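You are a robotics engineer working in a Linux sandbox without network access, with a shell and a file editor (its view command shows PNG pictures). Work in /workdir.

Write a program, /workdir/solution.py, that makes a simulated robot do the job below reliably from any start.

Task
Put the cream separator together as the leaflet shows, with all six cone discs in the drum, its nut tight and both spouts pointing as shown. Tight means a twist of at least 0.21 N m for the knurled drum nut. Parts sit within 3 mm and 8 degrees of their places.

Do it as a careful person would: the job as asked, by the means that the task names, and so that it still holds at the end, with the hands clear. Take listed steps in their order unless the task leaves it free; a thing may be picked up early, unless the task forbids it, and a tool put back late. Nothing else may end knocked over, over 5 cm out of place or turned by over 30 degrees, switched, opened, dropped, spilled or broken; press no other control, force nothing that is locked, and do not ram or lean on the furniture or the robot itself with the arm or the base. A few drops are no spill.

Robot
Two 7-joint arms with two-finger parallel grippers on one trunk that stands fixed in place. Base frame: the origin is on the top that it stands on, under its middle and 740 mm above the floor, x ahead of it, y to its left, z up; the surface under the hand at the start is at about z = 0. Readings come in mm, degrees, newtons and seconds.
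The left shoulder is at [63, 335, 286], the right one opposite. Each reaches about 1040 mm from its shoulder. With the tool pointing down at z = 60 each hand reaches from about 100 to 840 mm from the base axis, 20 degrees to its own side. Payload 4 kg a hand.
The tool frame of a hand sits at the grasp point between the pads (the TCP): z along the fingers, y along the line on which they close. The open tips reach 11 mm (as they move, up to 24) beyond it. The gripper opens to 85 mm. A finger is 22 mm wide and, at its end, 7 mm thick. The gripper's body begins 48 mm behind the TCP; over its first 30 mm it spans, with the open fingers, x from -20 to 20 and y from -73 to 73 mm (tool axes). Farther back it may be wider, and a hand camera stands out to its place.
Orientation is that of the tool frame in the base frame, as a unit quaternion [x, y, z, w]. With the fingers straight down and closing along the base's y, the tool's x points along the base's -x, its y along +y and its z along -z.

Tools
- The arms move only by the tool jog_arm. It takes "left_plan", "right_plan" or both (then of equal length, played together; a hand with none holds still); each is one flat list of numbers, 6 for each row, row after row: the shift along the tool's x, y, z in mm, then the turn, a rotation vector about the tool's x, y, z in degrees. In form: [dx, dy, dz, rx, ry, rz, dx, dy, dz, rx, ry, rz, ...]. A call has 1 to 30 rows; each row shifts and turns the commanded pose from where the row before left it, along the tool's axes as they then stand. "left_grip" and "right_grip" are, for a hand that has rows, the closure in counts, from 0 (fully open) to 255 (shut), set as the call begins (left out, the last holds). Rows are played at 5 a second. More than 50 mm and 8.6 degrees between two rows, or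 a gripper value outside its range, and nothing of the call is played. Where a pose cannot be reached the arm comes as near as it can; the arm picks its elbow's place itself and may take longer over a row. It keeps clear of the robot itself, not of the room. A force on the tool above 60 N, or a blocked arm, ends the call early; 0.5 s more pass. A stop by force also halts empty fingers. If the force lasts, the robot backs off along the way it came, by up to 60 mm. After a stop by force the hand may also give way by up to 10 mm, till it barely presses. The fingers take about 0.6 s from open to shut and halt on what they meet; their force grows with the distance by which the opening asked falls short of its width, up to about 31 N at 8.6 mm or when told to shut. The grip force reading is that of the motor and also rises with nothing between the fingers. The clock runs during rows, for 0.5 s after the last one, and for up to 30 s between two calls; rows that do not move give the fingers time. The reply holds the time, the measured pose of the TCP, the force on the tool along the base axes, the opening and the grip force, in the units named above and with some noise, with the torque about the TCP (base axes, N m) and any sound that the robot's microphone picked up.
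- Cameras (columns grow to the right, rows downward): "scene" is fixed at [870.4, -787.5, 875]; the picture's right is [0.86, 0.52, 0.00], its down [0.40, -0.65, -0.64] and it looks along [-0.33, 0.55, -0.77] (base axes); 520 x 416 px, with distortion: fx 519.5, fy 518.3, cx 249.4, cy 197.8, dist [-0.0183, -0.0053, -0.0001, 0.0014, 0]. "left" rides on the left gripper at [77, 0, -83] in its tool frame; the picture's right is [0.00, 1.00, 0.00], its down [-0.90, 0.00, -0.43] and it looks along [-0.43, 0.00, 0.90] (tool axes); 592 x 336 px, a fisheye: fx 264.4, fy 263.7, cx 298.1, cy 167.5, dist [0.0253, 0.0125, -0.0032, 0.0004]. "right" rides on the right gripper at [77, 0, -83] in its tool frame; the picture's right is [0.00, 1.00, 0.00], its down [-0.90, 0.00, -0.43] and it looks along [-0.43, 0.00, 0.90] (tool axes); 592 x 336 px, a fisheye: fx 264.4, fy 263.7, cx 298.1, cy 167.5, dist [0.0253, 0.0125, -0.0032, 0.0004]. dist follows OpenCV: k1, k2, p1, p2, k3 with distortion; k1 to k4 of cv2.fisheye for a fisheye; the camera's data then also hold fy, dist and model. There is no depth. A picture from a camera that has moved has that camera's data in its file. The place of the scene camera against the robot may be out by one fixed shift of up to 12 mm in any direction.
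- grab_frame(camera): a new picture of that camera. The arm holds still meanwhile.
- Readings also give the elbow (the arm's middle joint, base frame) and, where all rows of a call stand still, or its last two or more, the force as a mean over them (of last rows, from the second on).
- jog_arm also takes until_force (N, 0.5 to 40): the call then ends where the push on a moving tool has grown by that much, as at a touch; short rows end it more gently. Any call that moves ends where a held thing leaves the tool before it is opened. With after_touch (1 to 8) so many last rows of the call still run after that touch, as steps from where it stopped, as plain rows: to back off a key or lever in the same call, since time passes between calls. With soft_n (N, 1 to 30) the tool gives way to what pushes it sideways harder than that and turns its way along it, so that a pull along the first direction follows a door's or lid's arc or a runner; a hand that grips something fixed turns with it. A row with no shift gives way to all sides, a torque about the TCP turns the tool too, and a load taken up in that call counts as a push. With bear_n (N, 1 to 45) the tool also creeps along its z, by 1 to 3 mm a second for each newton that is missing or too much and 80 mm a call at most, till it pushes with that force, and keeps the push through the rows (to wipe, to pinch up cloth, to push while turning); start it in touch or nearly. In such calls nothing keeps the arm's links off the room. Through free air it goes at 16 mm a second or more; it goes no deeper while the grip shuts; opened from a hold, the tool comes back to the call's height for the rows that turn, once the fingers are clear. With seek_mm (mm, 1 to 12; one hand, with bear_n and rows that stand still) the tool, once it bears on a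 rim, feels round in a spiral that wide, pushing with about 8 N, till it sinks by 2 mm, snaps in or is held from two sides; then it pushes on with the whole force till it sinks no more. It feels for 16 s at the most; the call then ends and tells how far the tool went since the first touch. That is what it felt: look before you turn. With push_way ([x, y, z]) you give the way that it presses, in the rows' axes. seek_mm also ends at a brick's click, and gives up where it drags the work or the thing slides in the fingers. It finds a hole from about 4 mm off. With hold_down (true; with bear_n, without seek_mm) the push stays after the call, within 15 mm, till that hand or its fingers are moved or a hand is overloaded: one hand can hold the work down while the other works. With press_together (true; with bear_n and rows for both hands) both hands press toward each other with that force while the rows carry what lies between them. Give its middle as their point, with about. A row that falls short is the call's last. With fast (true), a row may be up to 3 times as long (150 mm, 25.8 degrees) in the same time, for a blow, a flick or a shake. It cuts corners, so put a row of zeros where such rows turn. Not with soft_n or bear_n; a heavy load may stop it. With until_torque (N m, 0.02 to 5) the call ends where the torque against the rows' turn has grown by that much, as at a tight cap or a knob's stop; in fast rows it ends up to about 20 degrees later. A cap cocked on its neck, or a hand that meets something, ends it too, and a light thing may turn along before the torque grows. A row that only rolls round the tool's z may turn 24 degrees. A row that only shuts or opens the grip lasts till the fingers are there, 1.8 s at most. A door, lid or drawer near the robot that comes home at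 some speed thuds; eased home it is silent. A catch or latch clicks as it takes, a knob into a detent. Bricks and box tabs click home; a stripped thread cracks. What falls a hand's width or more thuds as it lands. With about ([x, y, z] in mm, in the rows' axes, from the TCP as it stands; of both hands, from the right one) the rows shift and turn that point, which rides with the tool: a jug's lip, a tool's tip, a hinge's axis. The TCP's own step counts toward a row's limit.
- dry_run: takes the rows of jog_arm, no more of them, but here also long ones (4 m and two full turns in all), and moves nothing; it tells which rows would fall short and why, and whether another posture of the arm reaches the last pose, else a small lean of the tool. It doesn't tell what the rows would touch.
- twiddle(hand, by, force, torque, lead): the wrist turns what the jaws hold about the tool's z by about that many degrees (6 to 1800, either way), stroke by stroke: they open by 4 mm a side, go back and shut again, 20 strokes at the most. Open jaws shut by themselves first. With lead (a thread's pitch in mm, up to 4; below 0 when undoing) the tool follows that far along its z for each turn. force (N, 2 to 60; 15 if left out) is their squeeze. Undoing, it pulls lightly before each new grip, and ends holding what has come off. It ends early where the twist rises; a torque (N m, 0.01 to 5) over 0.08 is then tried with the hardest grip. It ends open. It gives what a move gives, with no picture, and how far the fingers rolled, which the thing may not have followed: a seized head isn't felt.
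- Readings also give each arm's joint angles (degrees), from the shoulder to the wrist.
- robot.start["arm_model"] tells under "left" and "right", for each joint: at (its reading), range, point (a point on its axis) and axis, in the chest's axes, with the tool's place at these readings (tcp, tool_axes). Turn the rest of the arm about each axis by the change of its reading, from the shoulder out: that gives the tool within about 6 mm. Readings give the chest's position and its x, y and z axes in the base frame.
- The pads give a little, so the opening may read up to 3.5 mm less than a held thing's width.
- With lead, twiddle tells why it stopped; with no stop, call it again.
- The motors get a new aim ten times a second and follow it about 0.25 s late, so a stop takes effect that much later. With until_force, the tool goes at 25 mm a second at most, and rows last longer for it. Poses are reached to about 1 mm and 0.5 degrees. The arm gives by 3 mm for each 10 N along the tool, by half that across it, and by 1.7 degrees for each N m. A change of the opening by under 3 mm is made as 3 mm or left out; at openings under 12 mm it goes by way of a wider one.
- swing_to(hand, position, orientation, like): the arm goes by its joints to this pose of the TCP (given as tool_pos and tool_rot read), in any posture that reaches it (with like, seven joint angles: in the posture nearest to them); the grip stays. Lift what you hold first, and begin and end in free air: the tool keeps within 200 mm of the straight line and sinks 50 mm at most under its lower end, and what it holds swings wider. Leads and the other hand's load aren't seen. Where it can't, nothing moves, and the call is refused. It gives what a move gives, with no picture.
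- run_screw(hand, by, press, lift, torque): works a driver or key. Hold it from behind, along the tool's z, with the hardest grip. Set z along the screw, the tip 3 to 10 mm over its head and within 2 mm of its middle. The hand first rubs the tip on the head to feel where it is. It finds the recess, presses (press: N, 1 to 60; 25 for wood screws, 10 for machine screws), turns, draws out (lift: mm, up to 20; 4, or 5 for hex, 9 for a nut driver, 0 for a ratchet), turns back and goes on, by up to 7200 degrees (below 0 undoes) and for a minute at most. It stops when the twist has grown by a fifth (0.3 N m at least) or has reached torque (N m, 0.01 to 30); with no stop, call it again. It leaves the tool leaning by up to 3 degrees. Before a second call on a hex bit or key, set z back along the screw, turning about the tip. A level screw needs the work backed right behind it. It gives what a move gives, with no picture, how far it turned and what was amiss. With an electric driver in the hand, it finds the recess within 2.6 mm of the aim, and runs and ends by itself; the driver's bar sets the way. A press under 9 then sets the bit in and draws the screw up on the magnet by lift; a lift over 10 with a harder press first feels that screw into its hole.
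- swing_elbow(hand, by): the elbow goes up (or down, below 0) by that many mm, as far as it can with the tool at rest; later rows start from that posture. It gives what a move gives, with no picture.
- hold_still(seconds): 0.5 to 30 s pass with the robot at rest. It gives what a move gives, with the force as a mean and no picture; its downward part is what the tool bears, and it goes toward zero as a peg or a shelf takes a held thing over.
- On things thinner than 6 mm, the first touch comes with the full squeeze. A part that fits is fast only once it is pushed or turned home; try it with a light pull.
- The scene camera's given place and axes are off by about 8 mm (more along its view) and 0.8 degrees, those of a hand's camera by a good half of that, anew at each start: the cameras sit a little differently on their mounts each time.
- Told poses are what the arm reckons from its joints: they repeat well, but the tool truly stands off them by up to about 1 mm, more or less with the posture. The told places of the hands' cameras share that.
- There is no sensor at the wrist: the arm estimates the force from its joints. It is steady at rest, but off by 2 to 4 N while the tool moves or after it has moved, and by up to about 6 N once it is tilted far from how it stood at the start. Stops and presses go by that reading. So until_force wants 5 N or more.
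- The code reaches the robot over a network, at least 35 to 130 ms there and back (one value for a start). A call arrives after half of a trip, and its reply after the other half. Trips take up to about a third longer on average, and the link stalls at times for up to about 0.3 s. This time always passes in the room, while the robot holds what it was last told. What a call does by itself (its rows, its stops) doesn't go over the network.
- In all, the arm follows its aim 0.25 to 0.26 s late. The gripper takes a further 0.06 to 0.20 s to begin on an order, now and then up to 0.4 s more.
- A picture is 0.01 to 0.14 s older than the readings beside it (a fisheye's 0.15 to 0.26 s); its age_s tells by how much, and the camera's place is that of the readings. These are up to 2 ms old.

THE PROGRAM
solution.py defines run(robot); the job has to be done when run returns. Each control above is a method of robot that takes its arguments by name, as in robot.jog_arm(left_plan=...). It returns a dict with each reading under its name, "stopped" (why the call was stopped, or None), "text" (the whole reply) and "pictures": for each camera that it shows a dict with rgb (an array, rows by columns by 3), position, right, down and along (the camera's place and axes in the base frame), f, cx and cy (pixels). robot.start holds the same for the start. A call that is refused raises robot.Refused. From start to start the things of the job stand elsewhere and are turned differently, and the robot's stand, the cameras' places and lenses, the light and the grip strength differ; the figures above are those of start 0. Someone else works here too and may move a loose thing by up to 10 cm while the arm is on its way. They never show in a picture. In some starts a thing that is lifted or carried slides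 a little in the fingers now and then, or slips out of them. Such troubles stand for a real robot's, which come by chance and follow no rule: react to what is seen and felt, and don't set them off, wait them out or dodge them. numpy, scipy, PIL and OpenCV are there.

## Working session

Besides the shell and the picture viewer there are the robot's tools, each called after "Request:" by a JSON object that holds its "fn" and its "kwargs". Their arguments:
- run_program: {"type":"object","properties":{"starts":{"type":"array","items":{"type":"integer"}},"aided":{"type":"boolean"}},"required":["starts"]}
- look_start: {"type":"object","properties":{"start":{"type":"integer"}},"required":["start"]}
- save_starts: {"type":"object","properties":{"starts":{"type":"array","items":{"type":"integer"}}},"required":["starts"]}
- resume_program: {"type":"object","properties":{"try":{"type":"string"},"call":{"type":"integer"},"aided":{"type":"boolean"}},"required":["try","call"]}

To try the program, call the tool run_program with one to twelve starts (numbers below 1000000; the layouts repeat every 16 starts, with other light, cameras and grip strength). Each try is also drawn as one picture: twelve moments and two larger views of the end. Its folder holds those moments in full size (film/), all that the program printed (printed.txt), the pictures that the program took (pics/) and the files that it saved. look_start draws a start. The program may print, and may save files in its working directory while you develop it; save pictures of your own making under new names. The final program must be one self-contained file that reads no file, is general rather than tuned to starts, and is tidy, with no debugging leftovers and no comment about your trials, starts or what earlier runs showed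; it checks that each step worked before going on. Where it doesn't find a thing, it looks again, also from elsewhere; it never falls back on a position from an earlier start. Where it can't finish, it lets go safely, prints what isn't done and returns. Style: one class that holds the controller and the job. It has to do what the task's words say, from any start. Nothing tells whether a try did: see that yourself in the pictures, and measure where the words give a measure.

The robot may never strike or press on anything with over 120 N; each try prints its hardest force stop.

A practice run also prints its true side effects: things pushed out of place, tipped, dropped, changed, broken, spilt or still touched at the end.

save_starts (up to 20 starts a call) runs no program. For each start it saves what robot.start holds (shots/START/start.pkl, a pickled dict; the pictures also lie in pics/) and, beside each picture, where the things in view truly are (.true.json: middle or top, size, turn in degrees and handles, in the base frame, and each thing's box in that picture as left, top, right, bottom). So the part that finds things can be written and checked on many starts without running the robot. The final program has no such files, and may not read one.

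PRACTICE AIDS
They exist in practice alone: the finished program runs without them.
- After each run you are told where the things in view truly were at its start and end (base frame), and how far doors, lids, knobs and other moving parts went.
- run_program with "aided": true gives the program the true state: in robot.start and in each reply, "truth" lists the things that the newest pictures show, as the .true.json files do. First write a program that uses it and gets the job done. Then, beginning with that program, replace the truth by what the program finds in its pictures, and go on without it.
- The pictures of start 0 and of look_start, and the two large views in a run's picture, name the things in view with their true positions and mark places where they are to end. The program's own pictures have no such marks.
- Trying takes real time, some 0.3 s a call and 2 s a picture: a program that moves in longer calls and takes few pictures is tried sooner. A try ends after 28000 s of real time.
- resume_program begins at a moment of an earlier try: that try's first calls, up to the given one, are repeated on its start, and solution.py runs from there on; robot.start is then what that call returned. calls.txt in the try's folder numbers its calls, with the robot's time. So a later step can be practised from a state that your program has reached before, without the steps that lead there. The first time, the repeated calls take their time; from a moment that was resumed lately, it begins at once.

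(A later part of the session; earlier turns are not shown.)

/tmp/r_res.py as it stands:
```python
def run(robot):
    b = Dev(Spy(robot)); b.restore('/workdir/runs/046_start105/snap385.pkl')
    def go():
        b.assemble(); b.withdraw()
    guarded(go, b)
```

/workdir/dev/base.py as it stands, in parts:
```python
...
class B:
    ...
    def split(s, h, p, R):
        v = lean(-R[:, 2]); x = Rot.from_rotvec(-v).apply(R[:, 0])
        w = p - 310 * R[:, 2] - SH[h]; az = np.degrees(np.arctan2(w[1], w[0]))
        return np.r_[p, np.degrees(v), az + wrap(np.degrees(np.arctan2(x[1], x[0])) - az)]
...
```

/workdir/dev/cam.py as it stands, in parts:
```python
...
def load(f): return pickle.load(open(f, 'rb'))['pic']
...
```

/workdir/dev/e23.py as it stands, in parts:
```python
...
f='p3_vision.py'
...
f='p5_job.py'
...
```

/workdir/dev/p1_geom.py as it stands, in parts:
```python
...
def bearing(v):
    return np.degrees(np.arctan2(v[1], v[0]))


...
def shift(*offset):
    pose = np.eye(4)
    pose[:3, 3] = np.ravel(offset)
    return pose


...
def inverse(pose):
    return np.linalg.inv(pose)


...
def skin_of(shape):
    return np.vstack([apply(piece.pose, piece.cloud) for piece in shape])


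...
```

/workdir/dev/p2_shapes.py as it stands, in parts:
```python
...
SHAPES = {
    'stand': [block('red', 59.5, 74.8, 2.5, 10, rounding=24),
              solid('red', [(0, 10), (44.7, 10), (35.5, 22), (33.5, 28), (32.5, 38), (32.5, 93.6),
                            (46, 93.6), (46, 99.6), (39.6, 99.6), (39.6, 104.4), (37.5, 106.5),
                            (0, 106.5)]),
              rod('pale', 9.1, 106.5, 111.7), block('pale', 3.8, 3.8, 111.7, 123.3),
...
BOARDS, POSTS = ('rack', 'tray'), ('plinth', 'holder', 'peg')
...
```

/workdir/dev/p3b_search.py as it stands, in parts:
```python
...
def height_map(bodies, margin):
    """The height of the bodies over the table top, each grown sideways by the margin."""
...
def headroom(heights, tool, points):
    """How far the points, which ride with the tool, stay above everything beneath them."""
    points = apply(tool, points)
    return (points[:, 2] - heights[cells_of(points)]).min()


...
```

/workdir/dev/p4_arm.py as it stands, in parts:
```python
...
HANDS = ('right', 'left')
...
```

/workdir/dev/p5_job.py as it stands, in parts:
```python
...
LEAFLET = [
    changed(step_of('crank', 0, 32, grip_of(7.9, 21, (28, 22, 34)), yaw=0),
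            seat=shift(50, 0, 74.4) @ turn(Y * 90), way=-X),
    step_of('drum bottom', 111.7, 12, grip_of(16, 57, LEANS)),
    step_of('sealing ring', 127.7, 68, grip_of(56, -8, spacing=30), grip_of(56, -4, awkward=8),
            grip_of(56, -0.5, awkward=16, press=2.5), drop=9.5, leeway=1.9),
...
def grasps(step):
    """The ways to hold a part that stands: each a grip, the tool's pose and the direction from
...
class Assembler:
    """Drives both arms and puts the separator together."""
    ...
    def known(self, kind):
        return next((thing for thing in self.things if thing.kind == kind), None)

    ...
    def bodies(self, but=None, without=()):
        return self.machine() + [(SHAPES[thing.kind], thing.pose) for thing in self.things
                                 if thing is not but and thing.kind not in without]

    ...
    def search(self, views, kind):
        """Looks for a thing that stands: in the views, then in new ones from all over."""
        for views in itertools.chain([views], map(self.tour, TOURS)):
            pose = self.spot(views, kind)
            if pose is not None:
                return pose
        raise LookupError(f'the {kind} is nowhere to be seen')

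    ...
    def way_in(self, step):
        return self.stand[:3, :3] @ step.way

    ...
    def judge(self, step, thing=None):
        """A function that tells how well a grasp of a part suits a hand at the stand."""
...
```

```bash
cd /workdir/dev; cat p4_arm.py; cat x_debug.py r_all.py build.sh res.sh
```

```text
# ---------------------------------------------------------------------------------- the arms

HANDS = ('right', 'left')
OTHER = {'right': 'left', 'left': 'right'}
SIDE = {'right': -1, 'left': 1}
SHOULDER = {hand: np.array([62, 335 * SIDE[hand], 286.0]) for hand in HANDS}
UPPER_ARM, FOREARM, HAND = 421, 314, 310
WIDEST, MM_PER_COUNT = 85.3, 0.3345
PARKED = {hand: shift(470, SIDE[hand] * 450, 300) @ pointing_down(0) for hand in HANDS}
PARKED_JOINTS = {hand: [-16 * SIDE[hand], 22, 0, 80, 0, 78, -16 * SIDE[hand]] for hand in HANDS}
FELL_SHORT = ('out of reach', 'would meet', 'was blocked', 'leant on')


def elbow_for(hand, tool):
    """The highest place of the elbow for a tool pose, and the wrist's place."""
    wrist = tool[:3, 3] - HAND * tool[:3, 2]
    span = wrist - SHOULDER[hand]
    length = norm(span)
    along = min((length ** 2 + UPPER_ARM ** 2 - FOREARM ** 2) / (2 * length), UPPER_ARM)
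    upward = unit(Z - span * span[2] / length ** 2)
    return (SHOULDER[hand] + along * span / length + np.sqrt(UPPER_ARM ** 2 - along ** 2) * upward,
            wrist)


def slack(hand, tool):
    """How far the arm stays within its limits at a tool pose, roughly in degrees."""
    elbow, wrist = elbow_for(hand, tool)
    length = norm(wrist - SHOULDER[hand])
    forearm = (wrist - elbow) @ tool[:3, :3]
    bend = angle_between(forearm, Z)
    twisted = abs(bearing(forearm)) if tool[2, 2] < -0.75 else 0
    from_trunk = max(wrist[0], abs(wrist[1]) - 100) - 170
    from_other_arm = min(SIDE[hand] * wrist[1], SIDE[hand] * tool[1, 3]) + 250
    return min(min(724 - length, length - 260, from_trunk, from_other_arm) / 2,
               113 - bend, bend - 12, 160 - twisted)


def twist(hand, tool):
    """How far the wrist is twisted. Under a steep lean, much twist lowers the elbow."""
    elbow, wrist = elbow_for(hand, tool)
    return abs(bearing((wrist - elbow) @ tool[:3, :3]))


def lean_of(tool):
    return angle_between(tool[:3, 2], -Z)


def outward(hand, place):
    """The bearing of a place from the shoulder: the yaw at which the wrist is least twisted."""
    return bearing(place - SHOULDER[hand])


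def within_reach(hand, tool, limit):
    """The tool's pose, drawn into the arm's range by up to limit if it lies beyond."""
    for _ in range(limit // 3):
        if slack(hand, tool) > 0:
            break
        toward = SHOULDER[hand] + 480 * heading(outward(hand, tool[:3, 3])) - tool[:3, 3]
        tool = shift(3 * unit(toward * (1, 1, 0))) @ tool
    return tool


def straight_way(hand, start, goal, step):
    """Poses from start to goal, one for each row; the wrist turns the way round that it can."""
    def coordinates(tool):
        lean = swing(-Z, tool[:3, 2])
        middle = outward(hand, elbow_for(hand, tool)[1])
        yaw = bearing((turn(-lean) @ tool)[:3, 0])
        return np.r_[tool[:3, 3], lean, middle + wrap(yaw - middle)]

    first = coordinates(start)
    change = coordinates(goal) - first
    turning = norm(change[3:6]) + abs(change[6])
    count = max(1, int(np.ceil(max(norm(change[:3]) / step, turning / 8.2))))
    return [shift(c[:3]) @ turn(c[3:6]) @ pointing_down(c[6])
            for c in first + np.outer(np.arange(1, count + 1) / count, change)]


def way_over(hand, start, goal, heights, points):
    """Poses that lead the tool, and the points that ride with it, over a height map to the goal."""
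    way = [start, *straight_way(hand, start, goal, 44)]
    needed = np.array([pose[2, 3] + 22 - headroom(heights, pose, points) for pose in way])
    needed = np.maximum(needed, np.maximum(np.r_[needed[1:], 0], np.r_[0, needed[:-1]]))
    needed = np.maximum(needed, [pose[2, 3] for pose in way])
    levels = np.minimum(np.maximum.accumulate(needed), np.maximum.accumulate(needed[::-1])[::-1])
    way = [within_reach(hand, raised(pose, level - pose[2, 3]), 12)
           for pose, level in zip(way, levels)]
    if np.abs(way[-1] - goal).max() > 0.01:
        way.append(goal)
    return way[1:] if levels[0] < start[2, 3] + 1 else way


def is_passable(hand, way):
    return all(slack(hand, pose) > -2 for pose in way)


def can_get_to(hand, tool, heights):
    """Whether an open hand can come to a pose from its parking place, and so go back too."""
    return is_passable(hand, way_over(hand, PARKED[hand], tool, heights, hand_points(85)))


def rows_along(poses):
    return [np.r_[change[:3, 3], rotation_vector(change)]
            for change in (inverse(a) @ b for a, b in zip(poses, poses[1:]))]


def rolls(angle):
    """Rows that turn the tool about its own axis."""
    count = int(abs(angle) // 20) + 1
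    return [np.r_[0, 0, 0, 0, 0, angle / count]] * count


def arm_room(heights, hand, tool):
    """How far the underside of the upper arm and the forearm stays above a height map."""
    elbow, wrist = elbow_for(hand, tool)
    upper, lower = np.linspace(SHOULDER[hand], elbow, 24)[4:], np.linspace(elbow, wrist, 12)
    return headroom(heights, shift(-58 * Z), np.vstack([upper, lower]))


def opened(grip, play=12):
    """An opening of the fingers that leaves a gripped part so much play."""
    return min(grip.width + play, WIDEST)


def hand_boxes(opening):
    """Boxes round one half of the hand, camera and wrist: two corners and a spacing of points."""
    tip, half = tip_reach(opening), opening / 2
    return [((-11, half, tip - 12), (11, half + 7, tip), 5),
            ((-14, half, tip - 30), (14, half + 15, tip - 12), 9),
            ((-20, half, -48), (20, half + 28, tip - 30), 13),
            ((-20, 0, -78), (20, 50 + 0.27 * opening, -48), 14),
            ((40, 0, -100), (92, 15, -66), 15),
            ((-40, 0, -100), (40, 40, -78), 16), ((-44, 0, -310), (44, 44, -140), 30)]


@functools.lru_cache(32)
def hand_points(opening):
    """Points all over the hand, in the tool's frame."""
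    boxes = ([np.linspace(a, b, int((b - a) / step) + 2) for a, b in zip(low, high)]
             for low, high, step in hand_boxes(opening))
    points = np.vstack([np.stack(np.meshgrid(*axes), -1).reshape(-1, 3) for axes in boxes])
    return np.vstack([points, points * (1, -1, 1)])


def fouls(opening, points, margin=0):
    """Whether the hand, coming in along its fingers, meets one of these points in its frame."""
    points = np.c_[points[:, 0], np.abs(points[:, 1]), points[:, 2]]
    return any(((points[:, :2] + margin > low[:2]).all(1) & (points - margin < high).all(1)).any()
               for low, high, _ in hand_boxes(opening))


def hands_clash(between, held_width, openings):
    """Whether a hand that comes in and shuts meets the other one, which then opens and leaves.

    between: the pose of the hand that comes, in the other one's frame.
    """
    holding = apply(inverse(between), hand_points(held_width))
    come = apply(between, hand_points(min(openings)))
    return (any(fouls(opening, holding, 3) for opening in openings)
            or any(fouls(held_width + play, come, 3) for play in (0, 12)))

import pickle, time as _time, traceback, sys
np.set_printoptions(suppress=True, linewidth=200, precision=2)
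def fmt(p): return f'{p[:3,3].round(1)} z{(p[:3,2][:2]*57.3).round(1)} yaw {bearing(p[:3,0]):.1f}'
class Spy:
    """counts calls, logs the unusual lines of replies"""
    def __init__(s, robot, n=0): s.r, s.n, s.start, s.Refused = robot, n, robot.start, robot.Refused; s.truth = {}; s.last = robot.start
    def __getattr__(s, name):
        def call(**kw):
            try: L = getattr(s.r, name)(**kw)
            finally: s.n += 1
            s.last = L
            extra = [l for l in L['text'].split('\n') if l and not l.startswith(('left_', 'right_', 'chest', 'time', 'truth', 'hardest', 'stops so')) and 'joints allow' not in l]
            if extra and name != 'grab_frame': print(f'   ![{s.n}]', ' | '.join(extra).replace('the force on the tool changed by as much as was asked; the commanded pose now lies on the row\'s line, as far along as the tool got', 'touch')[:420])
            return L
        return call
_best_fit = best_fit
def best_fit(views, kind, *a):
    p, sc = _best_fit(views, kind, *a); print(f'  fit {kind} {sc:.2f}', fmt(p)); return p, sc
_fit_anyhow = fit_anyhow
def fit_anyhow(views, kind, place, extent, *a):
    p, sc = _fit_anyhow(views, kind, place, extent, *a); print(f'  anyhow e{extent} {sc:.2f}', middle_of(kind, p).round(), f'tilt {tilt_of(p):.0f}', flush=True); return p, sc
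class Dev(Assembler):
    tag = ''
    def look(s):
        v = super().look(); L = s.robot.last; hand = s.hand
        s.pname = f'p{s.robot.n:04d}_{hand[0]}_{s.tag}'.replace(' ', '_')
        pickle.dump(dict(pic=L['pictures'][hand], hand=hand, truth=L.get('truth'), read={k: x for k, x in s.state.items() if k not in ('pictures', 'truth')}, world=s.world()), open(s.pname + '.pkl', 'wb'))
        return v
    def world(s): return {k: x for k, x in vars(s).items() if k not in ('robot', 'state', 'view', 'fitted')} | {'count': len(s.fitted)}
    def snap(s, name):
        pickle.dump(s.world(), open(f'snap{s.robot.n}.pkl', 'wb')); print(f'== snap {s.robot.n} t={s.state["time"]} cpu={_time.process_time():.0f} {name}', flush=True)
    def restore(s, f):
        vars(s).update(pickle.load(open(f, 'rb'))); s.tried = []; s.lost = getattr(s, 'lost', None); [vars(t).setdefault('fallen', False) for t in s.things]; s.fitted = LEAFLET[:s.count]; s.robot.n = int(f.split('snap')[-1][:-4])
    def show(s, tag=''):
        L = s.state; h = s.hand
        print(f'  {tag} {h[0]} pos', L[h + '_tool_pos'], 'open', L[h + '_opening'], L[h + '_finger_force'], 'q', [int(x) for x in L[h + '_joint angles']], 'elb', round(L[h + '_elbow'][2] - elbow_for(h, s.tool(h))[0][2]), 'n', s.robot.n)
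    def tru(s, name, near=None):
        T = [t for t in s.robot.last.get('truth') or [] if name in t['name'] and (name != 'float' or t['name'] == name)]
        if near is not None: T = sorted(T, key=lambda t: np.linalg.norm(np.array(t['centre']) - near))[:1]
        return [f"T{t['centre']} y{t['yaw']} t{t['tilt']} z{t['foot_top_z']}" for t in T]
    def calibrate_hand(s, known):
        r = super().calibrate_hand(known); d = inverse(MOUNT) @ s.mount[s.hand]; print(f'  cal {s.hand} {r:.2f} offset', s.offset[s.hand], d[:3, 3], rotation_vector(d), fmt(s.stand), s.tru('stand')); return r
    def survey(s): s.tag = 'survey'; super().survey(); s.snap('survey')
    def plan(s, step, thing):
        p = super().plan(step, thing); print(*((f'  plan {p.hand} merit {p.merit:.1f} wide {p.wide:.0f} grip {p.grip.width}/{p.grip.tips} lean {lean_of(p.grasp):.0f}', fmt(thing.pose @ p.grasp)) if p else ['  NO PLAN'])); return p
    def locate(s, thing):
        try: r = super().locate(thing); print(f'  moved {r:.1f}', end=''); return r
        finally: print('  loc', s.pname, s.tru(thing.kind, thing.pose[:3, 3]))
    def pick(s, step): super().pick(step); s.show('picked')
    def unfold(s): s.show('unfold'); super().unfold(); s.show('unfolded')
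    def sight_load(s, view, sw):
        a = s.load.held; r = super().sight_load(view, sw); d = s.load.held @ inverse(a)
        print(f'  held {r:.2f} d', (s.load.held - a)[:3, 3].round(1), rotation_vector(d).round(1), 'open', s.opening(), s.pname, s.tru(s.load.kind, s.tool()[:3, 3]), (view.tool @ s.load.held)[:3, 3].round(1)); return r
    def sight_machine(s, view, others):
        b = s.stand; r = super().sight_machine(view, others); print(f'  stand {r:.2f} d', (s.stand - b)[:3, 3].round(1), 'drift', s.drift()[:2].round(1), f'yaw {bearing(s.stand[:3,0]):.1f}', s.tru('stand')); return r
    def push(s, goal, way, force):
        r = super().push(goal, way, force); print(f'  push short {r:.1f} off', (s.tool() - goal)[:3, 3].round(1), 'F', s.state[s.hand + '_force'], 'n', s.robot.n); return r
    def lift_ring(s, step):
        o = s.opening()
        try: super().lift_ring(step)
        finally: print('  ring', o, s.opening(), s.pname, s.tru('ring'))
    def sight_seated(s, step, height=0):
        r = super().sight_seated(step, height); seat = s.stand @ step.seat
        print(f'  check {LAST[0]:.2f}', fmt(inverse(seat) @ r), f'misfit {misfit(step, inverse(s.stand) @ r):.1f}', 'abs', (r[:2, 3] - s.axis[:2]).round(1), s.pname, s.tru(step.kind, seat[:3, 3] + 8 * Z)); return r
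    def meeting(s, *a):
        p = super().meeting(*a)
        if s.load: print(*((f'  meeting {p.hand} merit {p.merit:.1f} wide {p.wide:.0f} grip {p.grip.width} lean {lean_of(p.grasp):.0f} tilts {lean_of(p.pose @ inverse(a[3])):.0f} {lean_of(p.pose @ p.grasp):.0f}',) if p else ['  NO MEETING']))
        return p
    def sight_offered(s, thing, views):
        a = thing.pose; s.show('offered')
        with s.other_hand(): s.show('taker')
        r = super().sight_offered(thing, views); print(f'  offered {r:.2f} d', (thing.pose - a)[:3, 3].round(1), rotation_vector(thing.pose @ inverse(a)).round(1), s.pname, s.tru(thing.kind, a[:3, 3]), middle_of(thing.kind, thing.pose).round(1)); return r
    def hand_over(s, plan): super().hand_over(plan); s.show('handed')
    def examine(s, *a):
        p, sc = super().examine(*a); print(f'  examined {sc:.2f}', s.pname); return p, sc
    def drag(s, thing): print('  DRAG', len(list(s.ways_to_drag(thing)))); super().drag(thing); s.show('dragged')
    def set_fingers(s, o):
        super().set_fingers(o)
        if o == 0 and s.tag != 'drum nut': print('  shut', s.opening())
    def set_down(s, step, for_good=False): print('  SET DOWN'); super().set_down(step, for_good)
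    def place_for_load(s, step, for_good):
        p = super().place_for_load(step, for_good); print('  place', fmt(p), f'tilt {tilt_of(p):.0f} tool', fmt(p @ inverse(s.load.held))); return p
    def hunt(s, step, place):
        print('  HUNT', place.round()); p = super().hunt(step, place); print('  found', fmt(p), f'tilt {tilt_of(p):.0f}', s.tru(step.kind, p[:3, 3])); return p
    def fit(s, step):
        s.tag = step.kind; print('--', len(s.fitted), step.kind); super().fit(step); s.snap(step.kind)
    def recover(s, attempt):
        s.show('trouble'); print('   ', s.tru(s.tag, s.tool()[:3, 3])); s.snap('trouble'); super().recover(attempt)
LAST = [0]; _refine = refine
def refine(*a):
    r = _refine(*a); LAST[0] = r[1]; return r
def guarded(f, b):
    out = sys.stdout; sys.stdout = open('log.txt', 'w'); msg = 'finished'
    try: f()
    except Exception as e: traceback.print_exc(file=sys.stdout); msg = repr(e)[:200]; b.snap('error')
    sys.stdout.close(); sys.stdout = out
    print(len(b.fitted), 'fitted;', msg, '; t', b.state['time'], [l.strip().split(': ')[-1][4:50] for l in open('log.txt') if l.startswith(('Trying', 'Giving'))])
def run(robot):
    b = Dev(Spy(robot)); guarded(b.run, b)
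#!/bin/bash
cd /workdir/dev; cat p1_geom.py p2_shapes.py p3_vision.py p3b_search.py p3c_fallen.py p4_arm.py p5_job.py "$@" > ../solution.py; python3 -c "import ast;ast.parse(open('../solution.py').read())"
#!/bin/bash
# res.sh RUN SNAP : build a resume program
cd /workdir/dev; sed "s#SNAP#/workdir/runs/$1/snap$2.pkl#" r_res.py > /tmp/r_res.py; ./build.sh x_debug.py /tmp/r_res.py
```

```bash
cd /workdir/dev; mkdir -p old/c16; cp p*.py x_debug.py old/c16/; head -120 ../runs/058_start186/log.txt | cut -c1-260; ls ../runs/058_start186 | head -80; cat r_res.py
```

```text
  unfold r pos [363.4, -282.1, 352.3] open 85.2 0.0 q [114, -31, 68, 100, 28, 91, 132] elb -58 n 0
  unfolded r pos [470.4, -449.7, 300.3] open 85.2 0.1 q [-1, 17, 20, 88, -6, 76, 22] elb -2 n 1
  unfold l pos [541.6, 43.5, 316.1] open 85.2 0.0 q [21, 37, -20, 53, 12, 90, 141] elb -6 n 1
  unfolded l pos [469.7, 450.1, 300.1] open 85.2 0.0 q [-32, 18, -21, 87, 6, 75, 10] elb -4 n 2
  fit stand 0.57 [521.1 -88.2   0.1] z[-0.  0.] yaw 90.1
  fit stand 0.25 [ 387.1 -501.     0. ] z[0. 0.] yaw 96.5
  fit stand 0.19 [ 386.9 -522.4   -0. ] z[ 0. -0.] yaw -89.8
  fit stand 0.27 [ 290.6 -349.3   -0. ] z[-0.  0.] yaw 176.3
  fit stand 0.24 [ 379.1 -276.9    0. ] z[-0.  0.] yaw -91.2
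  fit stand 0.22 [ 362.5 -501.2   -0. ] z[-0.  0.] yaw 96.5
  fit stand 0.29 [ 292.  -494.1   -0. ] z[-0. -0.] yaw 180.0
  fit stand 0.25 [ 358.8 -375.2   -0.1] z[0. 0.] yaw -91.4
  cal right 0.64 offset [-0.   -0.   -0.52] [-0.09  2.87  9.14] [-0.41  0.22  0.05] [521.1 -85.8   0. ] z[-0. -0.] yaw 90.0 []
  cal left 0.56 offset [ 1.05  0.31 -0.41] [3.6  3.73 5.12] [-0.15 -0.42 -0.12] [521.1 -85.8   0. ] z[-0. -0.] yaw 90.0 []
  fit full rack 0.76 [ 543.5 -314.5   -0.8] z[0. 0.] yaw -0.7
  fit tray 0.52 [540.4 246.4  -0.2] z[-0. -0.] yaw -5.7
  fit tray 0.30 [582.2 408.5  -0.1] z[-0.  0.] yaw 0.2
  fit tray 0.33 [ 583.9 -345.8   -0.1] z[0. 0.] yaw -0.5
  fit tray 0.35 [582.9 -33.9  -0. ] z[-0.  0.] yaw 0.2
  fit tray 0.37 [ 582.3 -284.3   -0.1] z[-0. -0.] yaw -0.2
  fit tray 0.28 [ 582.7 -514.3   -0. ] z[-0.  0.] yaw 0.3
  fit tray 0.37 [ 513.6 -345.    -0. ] z[0. 0.] yaw -0.7
  fit tray 0.45 [ 550.3 -284.    -0. ] z[0. 0.] yaw -0.7
  fit leaflet 0.31 [749.3 211.4   0. ] z[-0. -0.] yaw 0.4
  fit leaflet 0.29 [750.2 -44.9  -0.2] z[0. 0.] yaw 0.3
  fit leaflet 0.19 [ 715.8 -361.7   -0. ] z[-0.  0.] yaw 0.5
  fit leaflet 0.78 [ 339.6 -380.5   -0. ] z[ 0. -0.] yaw -0.8
  fit skim milk spout 0.76 [641.3 196.8   9.8] z[ 0. -0.] yaw -95.7
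  fit cream spout 0.70 [532.6 167.2  10.1] z[0. 0.] yaw 85.5
  fit milk tank 0.82 [468.5 392.6   9.8] z[ 0. -0.] yaw -0.0
  fit float chamber 0.70 [621.6 380.3   9.8] z[ 0. -0.] yaw -90.0
  fit crank 0.83 [453.8 129.8  20.7] z[ 5.6 57. ] yaw 174.4
  fit float 0.81 [ 598.2 -487.7   -0. ] z[-0.  0.] yaw -0.0
  fit drum hood 0.84 [676.7 -90.5  -0.1] z[0. 0.] yaw 45.0
  fit drum bottom 0.72 [ 513.5 -470.9   -0.1] z[0. 0.] yaw -45.0
  fit drum nut 0.67 [ 415.6 -492.5   -0. ] z[-0. -0.] yaw -180.0
== snap 30 t=63.1 cpu=45 survey
-- 0 crank
  plan left merit 53.0 wide 26 grip 7.9/21 lean 90 [434.3 152.7  42.6] z[-26.8   2.6] yaw -5.6
  fit crank 0.90 [454.1 130.8  20.7] z[ 5.6 57. ] yaw 174.4
  moved 1.0  loc p0032_l_crank []
  push short 0.4 off [0.3 0.  0.4] F [-2.7, 0.7, 0.8] n 34
  shut 8.0
  picked l pos [433.5, 153.6, 75.4] open 8.0 36.0 q [26, 49, 11, 83, -14, 76, -4] elb -1 n 36
  held 0.55 d [-0.2 -0.4 -1.3] [-0.2  2.4  0.2] open 8.0 p0039_l_crank [] [519.1  12.1  74.5]
  stand 0.60 d [27.6 64.9  0.2] drift [0. 0.] yaw 91.8 []
  held 0.53 d [-2.8  0.1 -4. ] [-0.   8.3  0.2] open 8.0 p0042_l_crank [] [541.6  68.1  74.8]
  stand 0.51 d [2.6 2.2 0.7] drift [1.5 1.3] yaw 91.5 []
  held 0.59 d [-0.   0.1 -0.1] [0.1 0.  0.1] open 8.0 p0044_l_crank [] [548.4  70.   75.1]
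  stand 0.49 d [ 0.7 -0.4 -0.6] drift [1.3 0.5] yaw 91.2 []
   ![46] stopped in row 5 (left hand): touch
  push short 32.0 off [ 0.4 32.   0. ] F [-1.0, -1.2, 0.3] n 46
  SET DOWN
  plan right merit -59.0 wide 26 grip 7.9/21 lean 90 [417.7 -54.2  32.6] z[ 13.5 -23.3] yaw 120.0
  plan right merit -59.0 wide 26 grip 7.9/21 lean 90 [417.7 -29.2  32.6] z[ 13.5 -23.3] yaw 120.0
  plan right merit -58.7 wide 26 grip 7.9/21 lean 90 [433.2 -99.9  32.6] z[  4.7 -26.5] yaw 100.0
  plan right merit -58.6 wide 26 grip 7.9/21 lean 90 [408.2 -74.9  32.6] z[  4.7 -26.5] yaw 100.0
  plan right merit -58.9 wide 26 grip 7.9/21 lean 90 [417.7  -4.2  32.6] z[ 13.5 -23.3] yaw 120.0
  plan right merit -58.4 wide 26 grip 7.9/21 lean 90 [433.2  25.1  32.6] z[  4.7 -26.5] yaw 100.0
  plan right merit -58.6 wide 26 grip 7.9/21 lean 90 [408.2 -99.9  32.6] z[  4.7 -26.5] yaw 100.0
  plan right merit -59.5 wide 26 grip 7.9/21 lean 90 [403.1 -54.9  32.6] z[ 20.6 -17.3] yaw 140.0
  plan right merit -59.5 wide 26 grip 7.9/21 lean 90 [403.1 -29.9  32.6] z[ 20.6 -17.3] yaw 140.0
  plan right merit -58.9 wide 26 grip 7.9/21 lean 90 [417.7  20.8  32.6] z[ 13.5 -23.3] yaw 120.0
  plan right merit -59.1 wide 26 grip 7.9/21 lean 90 [392.7 -79.2  32.6] z[ 13.5 -23.3] yaw 120.0
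  plan right merit -58.9 wide 26 grip 7.9/21 lean 90 [392.7  -4.2  32.6] z[ 13.5 -23.3] yaw 120.0
  plan right merit -57.6 wide 26 grip 7.9/21 lean 90 [ 396.1 -108.3   32.6] z[-13.5 -23.3] yaw 60.0
  plan right merit -58.1 wide 26 grip 7.9/21 lean 90 [375.7 -92.7  32.6] z[ -4.7 -26.5] yaw 80.0
  plan right merit -58.3 wide 26 grip 7.9/21 lean 90 [383.2  25.1  32.6] z[  4.7 -26.5] yaw 100.0
  plan right merit -59.5 wide 26 grip 7.9/21 lean 90 [378.1 -54.9  32.6] z[ 20.6 -17.3] yaw 140.0
  plan right merit -59.4 wide 26 grip 7.9/21 lean 90 [378.1 -29.9  32.6] z[ 20.6 -17.3] yaw 140.0
  plan right merit -59.0 wide 26 grip 7.9/21 lean 90 [367.7 -79.2  32.6] z[ 13.5 -23.3] yaw 120.0
  plan right merit -57.1 wide 26 grip 7.9/21 lean 90 [370.  -97.9  32.6] z[-20.6 -17.3] yaw 40.0
  plan right merit -59.9 wide 26 grip 7.9/21 lean 90 [388.2  -2.   32.6] z[25.3 -9.2] yaw 160.0
  plan right merit -57.9 wide 26 grip 7.9/21 lean 90 [ 403.4 -104.1   32.6] z[-26.9  -0. ] yaw -0.0
  plan right merit -58.6 wide 26 grip 7.9/21 lean 90 [361.8 -48.   32.6] z[-25.3   9.2] yaw -20.0
  plan right merit -57.2 wide 26 grip 7.9/21 lean 90 [ 447.5 -137.8   32.6] z[-25.3  -9.2] yaw 20.0
  plan right merit -58.2 wide 26 grip 7.9/21 lean 90 [358.2  25.1  32.6] z[  4.7 -26.5] yaw 100.0
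  plan right merit -57.9 wide 26 grip 7.9/21 lean 90 [ 378.4 -104.1   32.6] z[-26.9  -0. ] yaw -0.0
  plan right merit -59.4 wide 26 grip 7.9/21 lean 90 [353.1 -54.9  32.6] z[ 20.6 -17.3] yaw 140.0
  plan right merit -58.0 wide 26 grip 7.9/21 lean 90 [353.4 -79.1  32.6] z[-26.9  -0. ] yaw -0.0
  plan right merit -58.3 wide 26 grip 7.9/21 lean 90 [333.2 -24.9  32.6] z[  4.7 -26.5] yaw 100.0
  plan right merit -58.9 wide 26 grip 7.9/21 lean 90 [342.7 -79.2  32.6] z[ 13.5 -23.3] yaw 120.0
  plan right merit -57.7 wide 26 grip 7.9/21 lean 90 [325.7   7.3  32.6] z[ -4.7 -26.5] yaw 80.0
  plan right merit -58.7 wide 26 grip 7.9/21 lean 90 [336.8 -48.   32.6] z[-25.3   9.2] yaw -20.0
  plan right merit -58.0 wide 26 grip 7.9/21 lean 90 [ 353.4 -104.1   32.6] z[-26.9  -0. ] yaw -0.0
  plan right merit -57.6 wide 26 grip 7.9/21 lean 90 [325.7  32.3  32.6] z[ -4.7 -26.5] yaw 80.0
  plan right merit -57.8 wide 26 grip 7.9/21 lean 90 [ 378.4 -129.1   32.6] z[-26.9  -0. ] yaw -0.0
  plan right merit -58.6 wide 26 grip 7.9/21 lean 90 [336.8 -73.   32.6] z[-25.3   9.2] yaw -20.0
  plan right merit -58.3 wide 26 grip 7.9/21 lean 90 [308.2 -49.9  32.6] z[  4.7 -26.5] yaw 100.0
  plan left merit -56.7 wide 26 grip 7.9/21 lean 90 [321.9  29.9  32.6] z[-20.6  17.3] yaw -40.0
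  plan right merit -58.9 wide 26 grip 7.9/21 lean 90 [317.7 -79.2  32.6] z[ 13.5 -23.3] yaw 120.0
  plan right merit -57.6 wide 26 grip 7.9/21 lean 90 [300.7   7.3  32.6] z[ -4.7 -26.5] yaw 80.0
  plan left merit -56.6 wide 26 grip 7.9/21 lean 90 [332.3 -45.8  32.6] z[-13.5  23.3] yaw -60.0
  place [425.  -25.   44.8] z[-49.6  28.7] yaw -119.9 tilt 90 tool [393.9 -37.8  49.1] z[-0. -0.] yaw 60.2
   ![49] stopped in row 6 (left hand): touch
  push short 7.6 off [-0.2  0.1  7.6] F [0.3, 0.3, 2.6] n 49
Trying again: the crank needed another grip.
  trouble l pos [383.6, -52.6, 152.7] open 19.2 0.1 q [32, 37, -29, 87, -159, -59, 53] elb -12 n 52
    []
== snap 52 t=132.1 cpu=51 trouble
   ![54] left hand out of reach, approached as far as the arm can: row 1
  unfold l pos [469.2, 448.2, 300.2] open 19.2 0.1 q [-53, 26, -57, 86, -157, -79, 175] elb -24 n 54
  unfolded l pos [469.9, 449.0, 300.8] open 19.2 0.0 q [-31, 18, -21, 87, 6, 75, 9] elb -3 n 55
-- 0 crank
  HUNT [425. -25.  45.]
  anyhow e18 0.76 [395. -27.   9.] tilt 90
  anyhow e10 0.79 [395. -27.  10.] tilt 91
  examined 0.79 p0069_r_crank
  found [435.4 -21.2  10.6] z[-44.1  36.6] yaw -129.7 tilt 91 []
  plan right merit -56.7 wide 26 grip 7.9/21 lean 90 [405.3 -24.3  32.3] z[-16.8 -21.1] yaw 49.9
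  moved 0.5  loc p0071_r_crank []
  push short -0.5 off [ 0.1 -0.3 -0.5] F [3.0, 0.1, -0.4] n 73
  shut 8.0
  picked r pos [405.0, -23.8, 64.1] open 8.0 35.8 q [41, 56, -5, 69, 7, 82, 2] elb 1 n 75
  SET DOWN
  plan left merit -59.2 wide 26 grip 7.9/21 lean 90 [395.  -22.9  32.6] z[-20.6 -17.3] yaw 40.0
  plan left merit -59.1 wide 26 grip 7.9/21 lean 90 [395.    2.1  32.6] z[-20.6 -17.3] yaw 40.0
  plan right merit -58.2 wide 26 grip 7.9/21 lean 90 [433.2 -99.9  32.6] z[  4.7 -26.5] yaw 100.0
  plan left merit -59.2 wide 26 grip 7.9/21 lean 90 [395.  -47.9  32.6] z[-20.6 -17.3] yaw 40.0
  plan left merit -59.1 wide 26 grip 7.9/21 lean 90 [395.   27.1  32.6] z[-20.6 -17.3] yaw 40.0
calls.txt
film
film.png
log.txt
p0004_l_survey.pkl
p0006_l_survey.pkl
p0008_l_survey.pkl
p0010_r_survey.pkl
p0012_r_survey.pkl
p0014_r_survey.pkl
p0016_r_survey.pkl
p0018_r_survey.pkl
p0020_r_survey.pkl
p0022_r_survey.pkl
p0026_l_survey.pkl
p0028_l_survey.pkl
p0030_l_survey.pkl
p0032_l_crank.pkl
p0039_l_crank.pkl
p0042_l_crank.pkl
p0044_l_crank.pkl
p0057_r_crank.pkl
p0059_r_crank.pkl
p0061_r_crank.pkl
p0065_r_crank.pkl
p0067_r_crank.pkl
p0069_r_crank.pkl
p0071_r_crank.pkl
p0082_r_crank.pkl
p0084_r_crank.pkl
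p0086_r_crank.pkl
p0089_r_crank.pkl
p0091_r_crank.pkl
p0093_r_crank.pkl
p0096_l_crank.pkl
p0109_r_crank.pkl
p0111_r_crank.pkl
p0113_r_crank.pkl
p0116_r_crank.pkl
p0118_r_crank.pkl
p0120_r_crank.pkl
p0122_r_crank.pkl
p0135_r_crank.pkl
p0137_r_crank.pkl
p0139_r_crank.pkl
p0142_r_crank.pkl
p0144_r_crank.pkl
p0146_r_crank.pkl
p0149_l_crank.pkl
p0162_r_crank.pkl
p0164_r_crank.pkl
p0166_r_crank.pkl
p0170_r_crank.pkl
p0172_r_crank.pkl
p0174_r_crank.pkl
p0176_r_crank.pkl
p0187_r_crank.pkl
p0189_r_crank.pkl
p0191_r_crank.pkl
p0193_r_crank.pkl
p0195_r_crank.pkl
p0197_r_crank.pkl
p0200_l_crank.pkl
p0212_r_crank.pkl
p0214_r_crank.pkl
p0216_r_crank.pkl
p0219_r_crank.pkl
p0221_r_crank.pkl
p0223_r_crank.pkl
p0225_r_crank.pkl
p0236_r_crank.pkl
p0238_r_crank.pkl
p0240_r_crank.pkl
p0242_r_crank.pkl
p0244_r_crank.pkl
p0246_r_crank.pkl
p0249_l_crank.pkl
p0262_r_crank.pkl
p0264_r_crank.pkl
p0266_r_crank.pkl
def run(robot):
    b = Dev(Spy(robot)); b.restore('SNAP')
    def go():
        b.assemble(); b.withdraw()
    guarded(go, b)
```

```bash
cd /workdir/runs/058_start186; ls | grep -v '^p0\|^snap'; ls film; cat printed.txt | cut -c1-1500 | head -30; sed -n 30,50p calls.txt | cut -c1-200; cd /workdir/dev; cat pv.py | head -40
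```

```text
calls.txt
film
film.png
log.txt
pics
printed.txt
solution.py
00_0s.png
01_25s.png
02_97s.png
03_127s.png
04_173s.png
05_219s.png
06_294s.png
07_372s.png
08_460s.png
09_589s.png
10_776s.png
11_932s.png
0 fitted; finished ; t 931.7 ['crank needed another grip.', 'crank needed another grip.', 'crank needed another grip.', 'crank needed another grip.', 'crank needed another grip.', 'crank needed another grip.', 'crank needed another grip.', 'crank needed another grip.', 'crank needed another grip.', 'crank needed another grip.', 'crank needed another grip.', 'crank needed another grip.', 'crank needed another grip.', 'crank needed another grip.', ' step failed too often.']
30 63.2 s grab_frame
31 97.0 s jog_arm
32 97.1 s grab_frame
33 98.0 s jog_arm
34 100.2 s jog_arm
35 101.4 s jog_arm
36 102.4 s jog_arm
37 106.0 s jog_arm
38 108.7 s swing_elbow
39 108.8 s grab_frame
40 112.7 s jog_arm
41 113.7 s jog_arm
42 113.8 s grab_frame
43 115.7 s jog_arm
44 115.8 s grab_frame
45 117.4 s jog_arm
46 118.9 s jog_arm
47 119.9 s jog_arm
48 127.0 s jog_arm
49 128.9 s jog_arm
50 129.9 s jog_arm
"""pv.py run n1 n2 ...: saved pictures with the program's belief at that time (before the fit)"""
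import sys, glob, pickle, os
exec(''.join(open('/workdir/dev/'+f).read() for f in ('p1_geom.py','p2_shapes.py','p3_vision.py','p3b_search.py','p3c_fallen.py','p4_arm.py','p5_job.py','x_debug.py')))
from prof import pack
def pload(f, mounts=None):
    d=pickle.load(open(f,'rb')); b=Dev.__new__(Dev); vars(b).update(d['world']); h=d['hand']; b.state=d['read']; b.fitted=LEAFLET[:b.count]
    tool=told_pose(d['pic'])@inverse(MOUNT); vars(b).setdefault('offset',dict.fromkeys(HANDS,np.zeros(3))); tool[:3,3]=d['read'][h+'_tool_pos']+b.offset[h]
    v=placed(make_view(d['pic'],h,d['read'][h+'_opening']),tool,(mounts or b.mount)[h]); v.rgb=d['pic']['rgb']; v.name=os.path.basename(f)[:-4]; v.hand=h; v.truth=d['truth']
    return v,b
def draw(v,bodies,crop=(148,20,448,320),s=2.1,cols=None):
    im=cv2.resize(v.rgb[crop[1]:crop[3],crop[0]:crop[2]],None,fx=s,fy=s,interpolation=cv2.INTER_CUBIC)
    for i,(sh,p) in enumerate(bodies):
        px=traced(v,sh,p,[b for j,b in enumerate(bodies) if j!=i and b[0][0].size<150])[1]
        for u in ((px-crop[:2]+0.5)*s-0.5): cv2.circle(im,tuple(np.round(u*8).astype(int)),7,(cols[i] if cols else (0,255,0)),-1,cv2.LINE_AA,3)
    cv2.putText(im,v.name,(2,14),0,0.5,(0,0,255),2); return im
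def belief(v,b):
    B=b.bodies(); c=[(0,255,0)]*len(B)
    if b.load: B.append((SHAPES[b.load.kind],v.tool@b.load.held)); c.append((0,255,255))
    return B,c
def find(run,n): return glob.glob(f'/workdir/runs/{run}/p{int(n):04d}_*.pkl')[0]
def survey_of(run):
    """the first tour's views with calibrated mounts, and the world after the survey"""
    snaps=sorted(glob.glob(f'/workdir/runs/{run}/snap*.pkl'),key=lambda f:int(f.split('snap')[-1][:-4]))
    b=Assembler(SimpleNamespace(start={})); vars(b).update(pickle.load(open(snaps[0],'rb'))); b.fitted=[]
    return [pload(f,b.mount)[0] for f in sorted(glob.glob(f'/workdir/runs/{run}/p*.pkl'))[:7]],b
if __name__=='__main__':
    run=sys.argv[1]; ims=[]; full='full' in sys.argv; raw='raw' in sys.argv
    for a in sys.argv[2:]:
        if a in('full','raw'): continue
        if ':' in a: run,a=a.split(':')
        v,b=pload(find(run,a)); B,c=belief(v,b)
        ims.append(draw(v,[] if raw else B,cols=c,**(dict(crop=(0,0,592,336),s=1.06) if full else {})))
    pack(ims,'/workdir/v/a.png')
```

```bash
cd /workdir/runs; grep -l '' */log.txt | wc -l; grep -H '^  stand ' */log.txt | python3 -c "
import sys,re
for l in sys.stdin:
    m=re.search(r' d \[([^\]]*)\]',l)
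    if m:
        v=[float(x) for x in m.group(1).split()]
        if abs(v[0])+abs(v[1])>12: print(l[:170].rstrip())
"; echo; grep -H '^  moved' */log.txt | awk '{ if ($3+0>12) print }' | cut -c1-150 | head -60; grep -H 'no longer where' */log.txt | cut -c1-120 | awk -F'the ' '{print $2}' | sort | uniq -c
```

```text
186
050_start129/log.txt:  stand 0.67 d [13.1 59.2 -0.1] yaw 88.7 ['T[564.0, -15.0, 62.0] y88.0 t0 z[0.0, 124.0]']
053_start147/log.txt:  stand 0.63 d [-15.4  83.2  -0.2] yaw 90.3 ['T[495.0, -96.0, 62.0] y90.0 t0 z[0.0, 124.0]']
058_start186/log.txt:  stand 0.60 d [27.6 64.9  0.2] drift [0. 0.] yaw 91.8 []

033_start16/log.txt:  moved 21.5  loc p0269_r_skim_milk_spout ['T[606.0, 138.0, 44.0] y58.0 t0 z[10.0, 78.0]']
033_start16/log.txt:  moved 21.3  loc p0271_r_skim_milk_spout ['T[606.0, 138.0, 44.0] y58.0 t0 z[10.0, 78.0]']
033_start16/log.txt:  moved 22.1  loc p0275_r_skim_milk_spout ['T[606.0, 138.0, 44.0] y58.0 t0 z[10.0, 78.0]']
033_start22/log.txt:  moved 15.7  loc p0226_r_skim_milk_spout ['T[632.0, 70.0, 44.0] y43.0 t0 z[10.0, 78.0]']
033_start22/log.txt:  moved 15.4  loc p0228_r_skim_milk_spout ['T[632.0, 70.0, 44.0] y43.0 t0 z[10.0, 78.0]']
037_start56/log.txt:  moved 27.8  loc p0361_r_milk_tank ['T[504.0, 321.0, 52.0] y-127.0 t14 z[-14.0, 117.0]']
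037_start63/log.txt:  moved 14.5  loc p0088_r_sealing_ring ['T[515.0, -294.0, 23.0] y85.0 t22 z[10.0, 36.0]']
038_start52/log.txt:  moved 13.8  loc p0120_r_cone_disc ['T[387.0, -147.0, 8.0] y83.0 t0 z[0.0, 16.0]']
039_start79/log.txt:  moved 18.1  loc p0187_l_cream_spout ['T[545.0, 168.0, 31.0] y141.0 t0 z[10.0, 52.0]']
043_start93/log.txt:  moved 16.2  loc p0093_r_skim_milk_spout ['T[279.0, -54.0, 34.0] y-40.0 t0 z[0.0, 68.0]']
049_start114/log.txt:  moved 13.8  loc p0273_r_skim_milk_spout []
054_start151/log.txt:  moved 12.4  loc p0660_r_tap []
054_start158/log.txt:  moved 12.9  loc p0271_l_skim_milk_spout []
      1 cone disc is no longer where it was
      1 cream spout is no longer where it was
     24 cream spout is no longer where it was.
      5 drum bottom is no longer where it was.
      1 drum hood is no longer where it was.
      5 float chamber is no longer where it was.
      2 sealing ring is no longer where it was.
     13 skim milk spout is no longer where it was.
```

```bash
cd /workdir/dev; export OMP_NUM_THREADS=1 OPENBLAS_NUM_THREADS=1; cat > t60.py <<'EOF'
"""clearance of the crank's way in, for all surveyed worlds"""
import sys, glob, pickle
exec(''.join(open('/workdir/dev/'+f).read() for f in ('p1_geom.py','p2_shapes.py','p3_vision.py','p3b_search.py','p3c_fallen.py','p4_arm.py','p5_job.py')))
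def world(run):
    snaps=sorted(glob.glob(f'{run}/snap*.pkl'),key=lambda f:int(f.split('snap')[-1][:-4]))
    b=Assembler(SimpleNamespace(start={})); vars(b).update(pickle.load(open(snaps[0],'rb'))); b.fitted=[]; b.tried=[]
    return b
if __name__=='__main__':
  for run in sorted(glob.glob('/workdir/runs/05[478]_start*')):
    b=world(run); step=LEAFLET[0]; crank=b.known('crank')
    skin=skin_of(SHAPES['crank'])[::3]
    out=[]
    for without in ((),BOARDS):
        for margin in (0,6,14,25):
            h=height_map(b.bodies(crank,without)[1:],margin)
            out.append(min(headroom(h,shift(-b.way_in(step)*k)@b.stand@step.seat,skin) for k in (0,20,39,47)))
    m=b.judge(step,crank)
    ms=[m(h,g,gr) for h in HANDS for g,gr,*_ in grasps(step)]
    tray=(inverse(b.stand)@b.known('tray').pose)[:2,3]
    n=int(run.split('start')[1])
    print(run[-12:],n%16,b.stand[:2,3].round(),round(bearing(b.stand[:3,0])),'tray',tray.round(),np.round(out),np.round(ms))
EOF
python3 t60.py | sort -k2 -n; grep -n "def height_map" -A22 p3b_search.py; grep -n "def headroom" -A8 p3b_search.py;  grep -n "def cells_of" -A8 p3b_search.py
```

```text
054_start160 0 [ 527. -189.] 91 tray [319. -36.] [ 7.  1.  0.  0. 10. 10. 10. 10.] [10. 10. 10. 10. 10. 10.]
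057_start176 0 [ 526. -189.] 91 tray [319. -38.] [ 5.  1.  0.  0. 10. 10. 10. 10.] [10. 10. 10. 10. 10. 10.]
054_start161 1 [550. -85.] 89 tray [325.  32.] [10.  4.  1.  0. 10. 10. 10. 10.] [10. 10. 10. 10. 10. 10.]
057_start177 1 [550. -85.] 89 tray [325.  32.] [10.  3.  1.  0. 10. 10. 10. 10.] [10. 10. 10. 10. 10. 10.]
057_start178 2 [ 520. -186.] 90 tray [315. -16.] [ 0.  0. -0. -0. 10. 10. 10. 10.] [10. 10. 10. 10. 10. 10.]
057_start179 3 [ 510. -191.] 89 tray [351.  -6.] [10. 10. 10.  3. 10. 10. 10. 10.] [10. 10. 10. 10. 10. 10.]
058_start179 3 [ 510. -191.] 89 tray [350.  -6.] [10. 10. 10.  3. 10. 10. 10. 10.] [10. 10. 10. 10. 10. 10.]
057_start180 4 [520. -86.] 90 tray [324.  -4.] [10.  1.  0. -0. 10. 10. 10. 10.] [10. 10. 10. 10. 10. 10.]
058_start180 4 [520. -86.] 90 tray [323.  -5.] [10.  1.  0. -0. 10. 10. 10. 10.] [10. 10. 10. 10. 10. 10.]
057_start181 5 [510. -90.] 93 tray [320. -37.] [ 7.  1.  0.  0. 10. 10. 10. 10.] [10. 10. 10. 10. 10. 10.]
054_start150 6 [ 521. -182.] 81 tray [306.  49.] [  1.   0.   0. -27.  10.  10.  10. -27.] [10. 10. 10. 10. 10. 10.]
058_start182 6 [ 521. -183.] 81 tray [305.  47.] [  2.  -0.  -0. -31.  10.  10.  10. -31.] [10. 10. 10. 10. 10. 10.]
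054_start151 7 [523. -86.] 104 tray [ 326. -107.] [9. 9. 9. 9. 9. 9. 9. 9.] [  10. -100.   10.   10. -100.   10.]
057_start151 7 [519. -86.] 104 tray [ 327. -107.] [10. 10. 10. 10. 10. 10. 10. 10.] [  10. -100.   10.   10. -100.   10.]
058_start183 7 [523. -87.] 104 tray [ 328. -108.] [10. 10. 10. 10. 10. 10. 10. 10.] [  10. -100.   10.   10. -100.   10.]
054_start152 8 [ 535. -186.] 83 tray [338.  36.] [9. 9. 9. 0. 9. 9. 9. 9.] [10. 10. 10. 10. 10. 10.]
058_start184 8 [ 536. -187.] 83 tray [338.  34.] [10. 10. 10.  1. 10. 10. 10. 10.] [10. 10. 10. 10. 10. 10.]
054_start153 9 [ 518. -184.] 96 tray [330. -79.] [10. 10.  7.  1. 10. 10. 10. 10.] [ 1.  3.  2. 10. 10. 10.]
058_start185 9 [ 518. -184.] 95 tray [330. -78.] [10. 10. 10.  1. 10. 10. 10. 10.] [ 1.  3.  3. 10. 10. 10.]
054_start154 10 [519. -86.] 90 tray [333. -17.] [10. 10.  3.  0. 10. 10. 10. 10.] [10. 10. 10. 10. 10. 10.]
058_start186 10 [521. -86.] 90 tray [332. -19.] [10. 10.  3.  0. 10. 10. 10. 10.] [10. 10. 10. 10. 10. 10.]
054_start155 11 [520. -86.] 90 tray [319. -31.] [ 1.  1.  0.  0. 10. 10. 10. 10.] [10. 10. 10. 10. 10. 10.]
057_start171 11 [519. -86.] 90 tray [320. -29.] [ 3.  1.  0.  0. 10. 10. 10. 10.] [10. 10. 10. 10. 10. 10.]
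058_start187 11 [520. -86.] 90 tray [320. -30.] [ 5.  1.  0.  0. 10. 10. 10. 10.] [10. 10. 10. 10. 10. 10.]
054_start156 12 [528.  15.] 86 tray [327.  20.] [10. 10.  1.  0. 10. 10. 10. 10.] [10. 10. 10.  3.  4.  5.]
057_start172 12 [527.  15.] 86 tray [327.  22.] [10.  5.  1.  0. 10. 10. 10. 10.] [10. 10. 10.  2.  4.  4.]
058_start188 12 [527.  15.] 86 tray [327.  19.] [10.  5.  1. -0. 10. 10. 10. 10.] [10. 10. 10.  3.  4.  5.]
054_start157 13 [ 520. -186.] 90 tray [315. -11.] [  1.   0.   0. -32.  10.  10.  10. -32.] [10. 10. 10. 10. 10. 10.]
057_start173 13 [ 519. -187.] 90 tray [315. -10.] [  1.   0.   0. -29.  10.  10.  10. -29.] [10. 10. 10. 10. 10. 10.]
058_start189 13 [ 520. -186.] 90 tray [313. -11.] [  1.   0.   0. -29.  10.  10.  10. -29.] [10. 10. 10. 10. 10. 10.]
054_start158 14 [ 519. -138.] 95 tray [323. -56.] [10. 10.  1.  0. 10. 10. 10. 10.] [10. 10. 10. 10. 10. 10.]
057_start174 14 [ 520. -137.] 96 tray [320. -60.] [10. 10.  1. -0. 10. 10. 10. 10.] [10. 10. 10. 10. 10. 10.]
058_start174 14 [ 520. -137.] 96 tray [320. -60.] [10. 10.  1.  0. 10. 10. 10. 10.] [10. 10. 10. 10. 10. 10.]
054_start159 15 [530. -88.] 91 tray [313. -16.] [  1.   0.   0. -33.  10.  10.  10. -33.] [10. 10. 10. 10. 10. 10.]
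057_start175 15 [530. -88.] 91 tray [312. -16.] [  1.   0.   0. -32.  10.  10.  10. -32.] [10. 10. 10. 10. 10. 10.]
058_start175 15 [530. -88.] 91 tray [312. -16.] [  1.   0.   0. -32.  10.  10.  10. -32.] [10. 10. 10. 10. 10. 10.]
16:def height_map(bodies, margin):
17-    """The height of the bodies over the table top, each grown sideways by the margin."""
18-    heights = np.zeros(MAP_SIZE, np.float32)
19-    for shape, pose in bodies:
20-        points = apply(pose, skin_of(shape))
21-        np.maximum.at(heights, cells_of(points), points[:, 2])
22-    size = 2 * round(margin / CELL) + 1
23-    return cv2.dilate(heights, cv2.getStructuringElement(cv2.MORPH_ELLIPSE, (size, size)))
24-
25-
26-def headroom(heights, tool, points):
27-    """How far the points, which ride with the tool, stay above everything beneath them."""
28-    points = apply(tool, points)
29-    return (points[:, 2] - heights[cells_of(points)]).min()
30-
31-
32-def tones(image):
33-    """Redness, blueness and brightness on a scale that the exposure only shifts."""
34-    red, green, blue = np.moveaxis(np.log(image + 8), -1, 0)
35-    return np.stack([red - green, blue - green, (red + green + blue) / 3], -1)
36-
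37-
38-def paint_shares(view, colours):
26:def headroom(heights, tool, points):
27-    """How far the points, which ride with the tool, stay above everything beneath them."""
28-    points = apply(tool, points)
29-    return (points[:, 2] - heights[cells_of(points)]).min()
30-
31-
32-def tones(image):
33-    """Redness, blueness and brightness on a scale that the exposure only shifts."""
34-    red, green, blue = np.moveaxis(np.log(image + 8), -1, 0)
11:def cells_of(points):
12-    return tuple(np.clip((points[:, :2] - MAP_CORNER) / CELL + 0.5, 0,
13-                         np.subtract(MAP_SIZE, 1)).astype(int).T)
14-
15-
16-def height_map(bodies, margin):
17-    """The height of the bodies over the table top, each grown sideways by the margin."""
18-    heights = np.zeros(MAP_SIZE, np.float32)
19-    for shape, pose in bodies:
```

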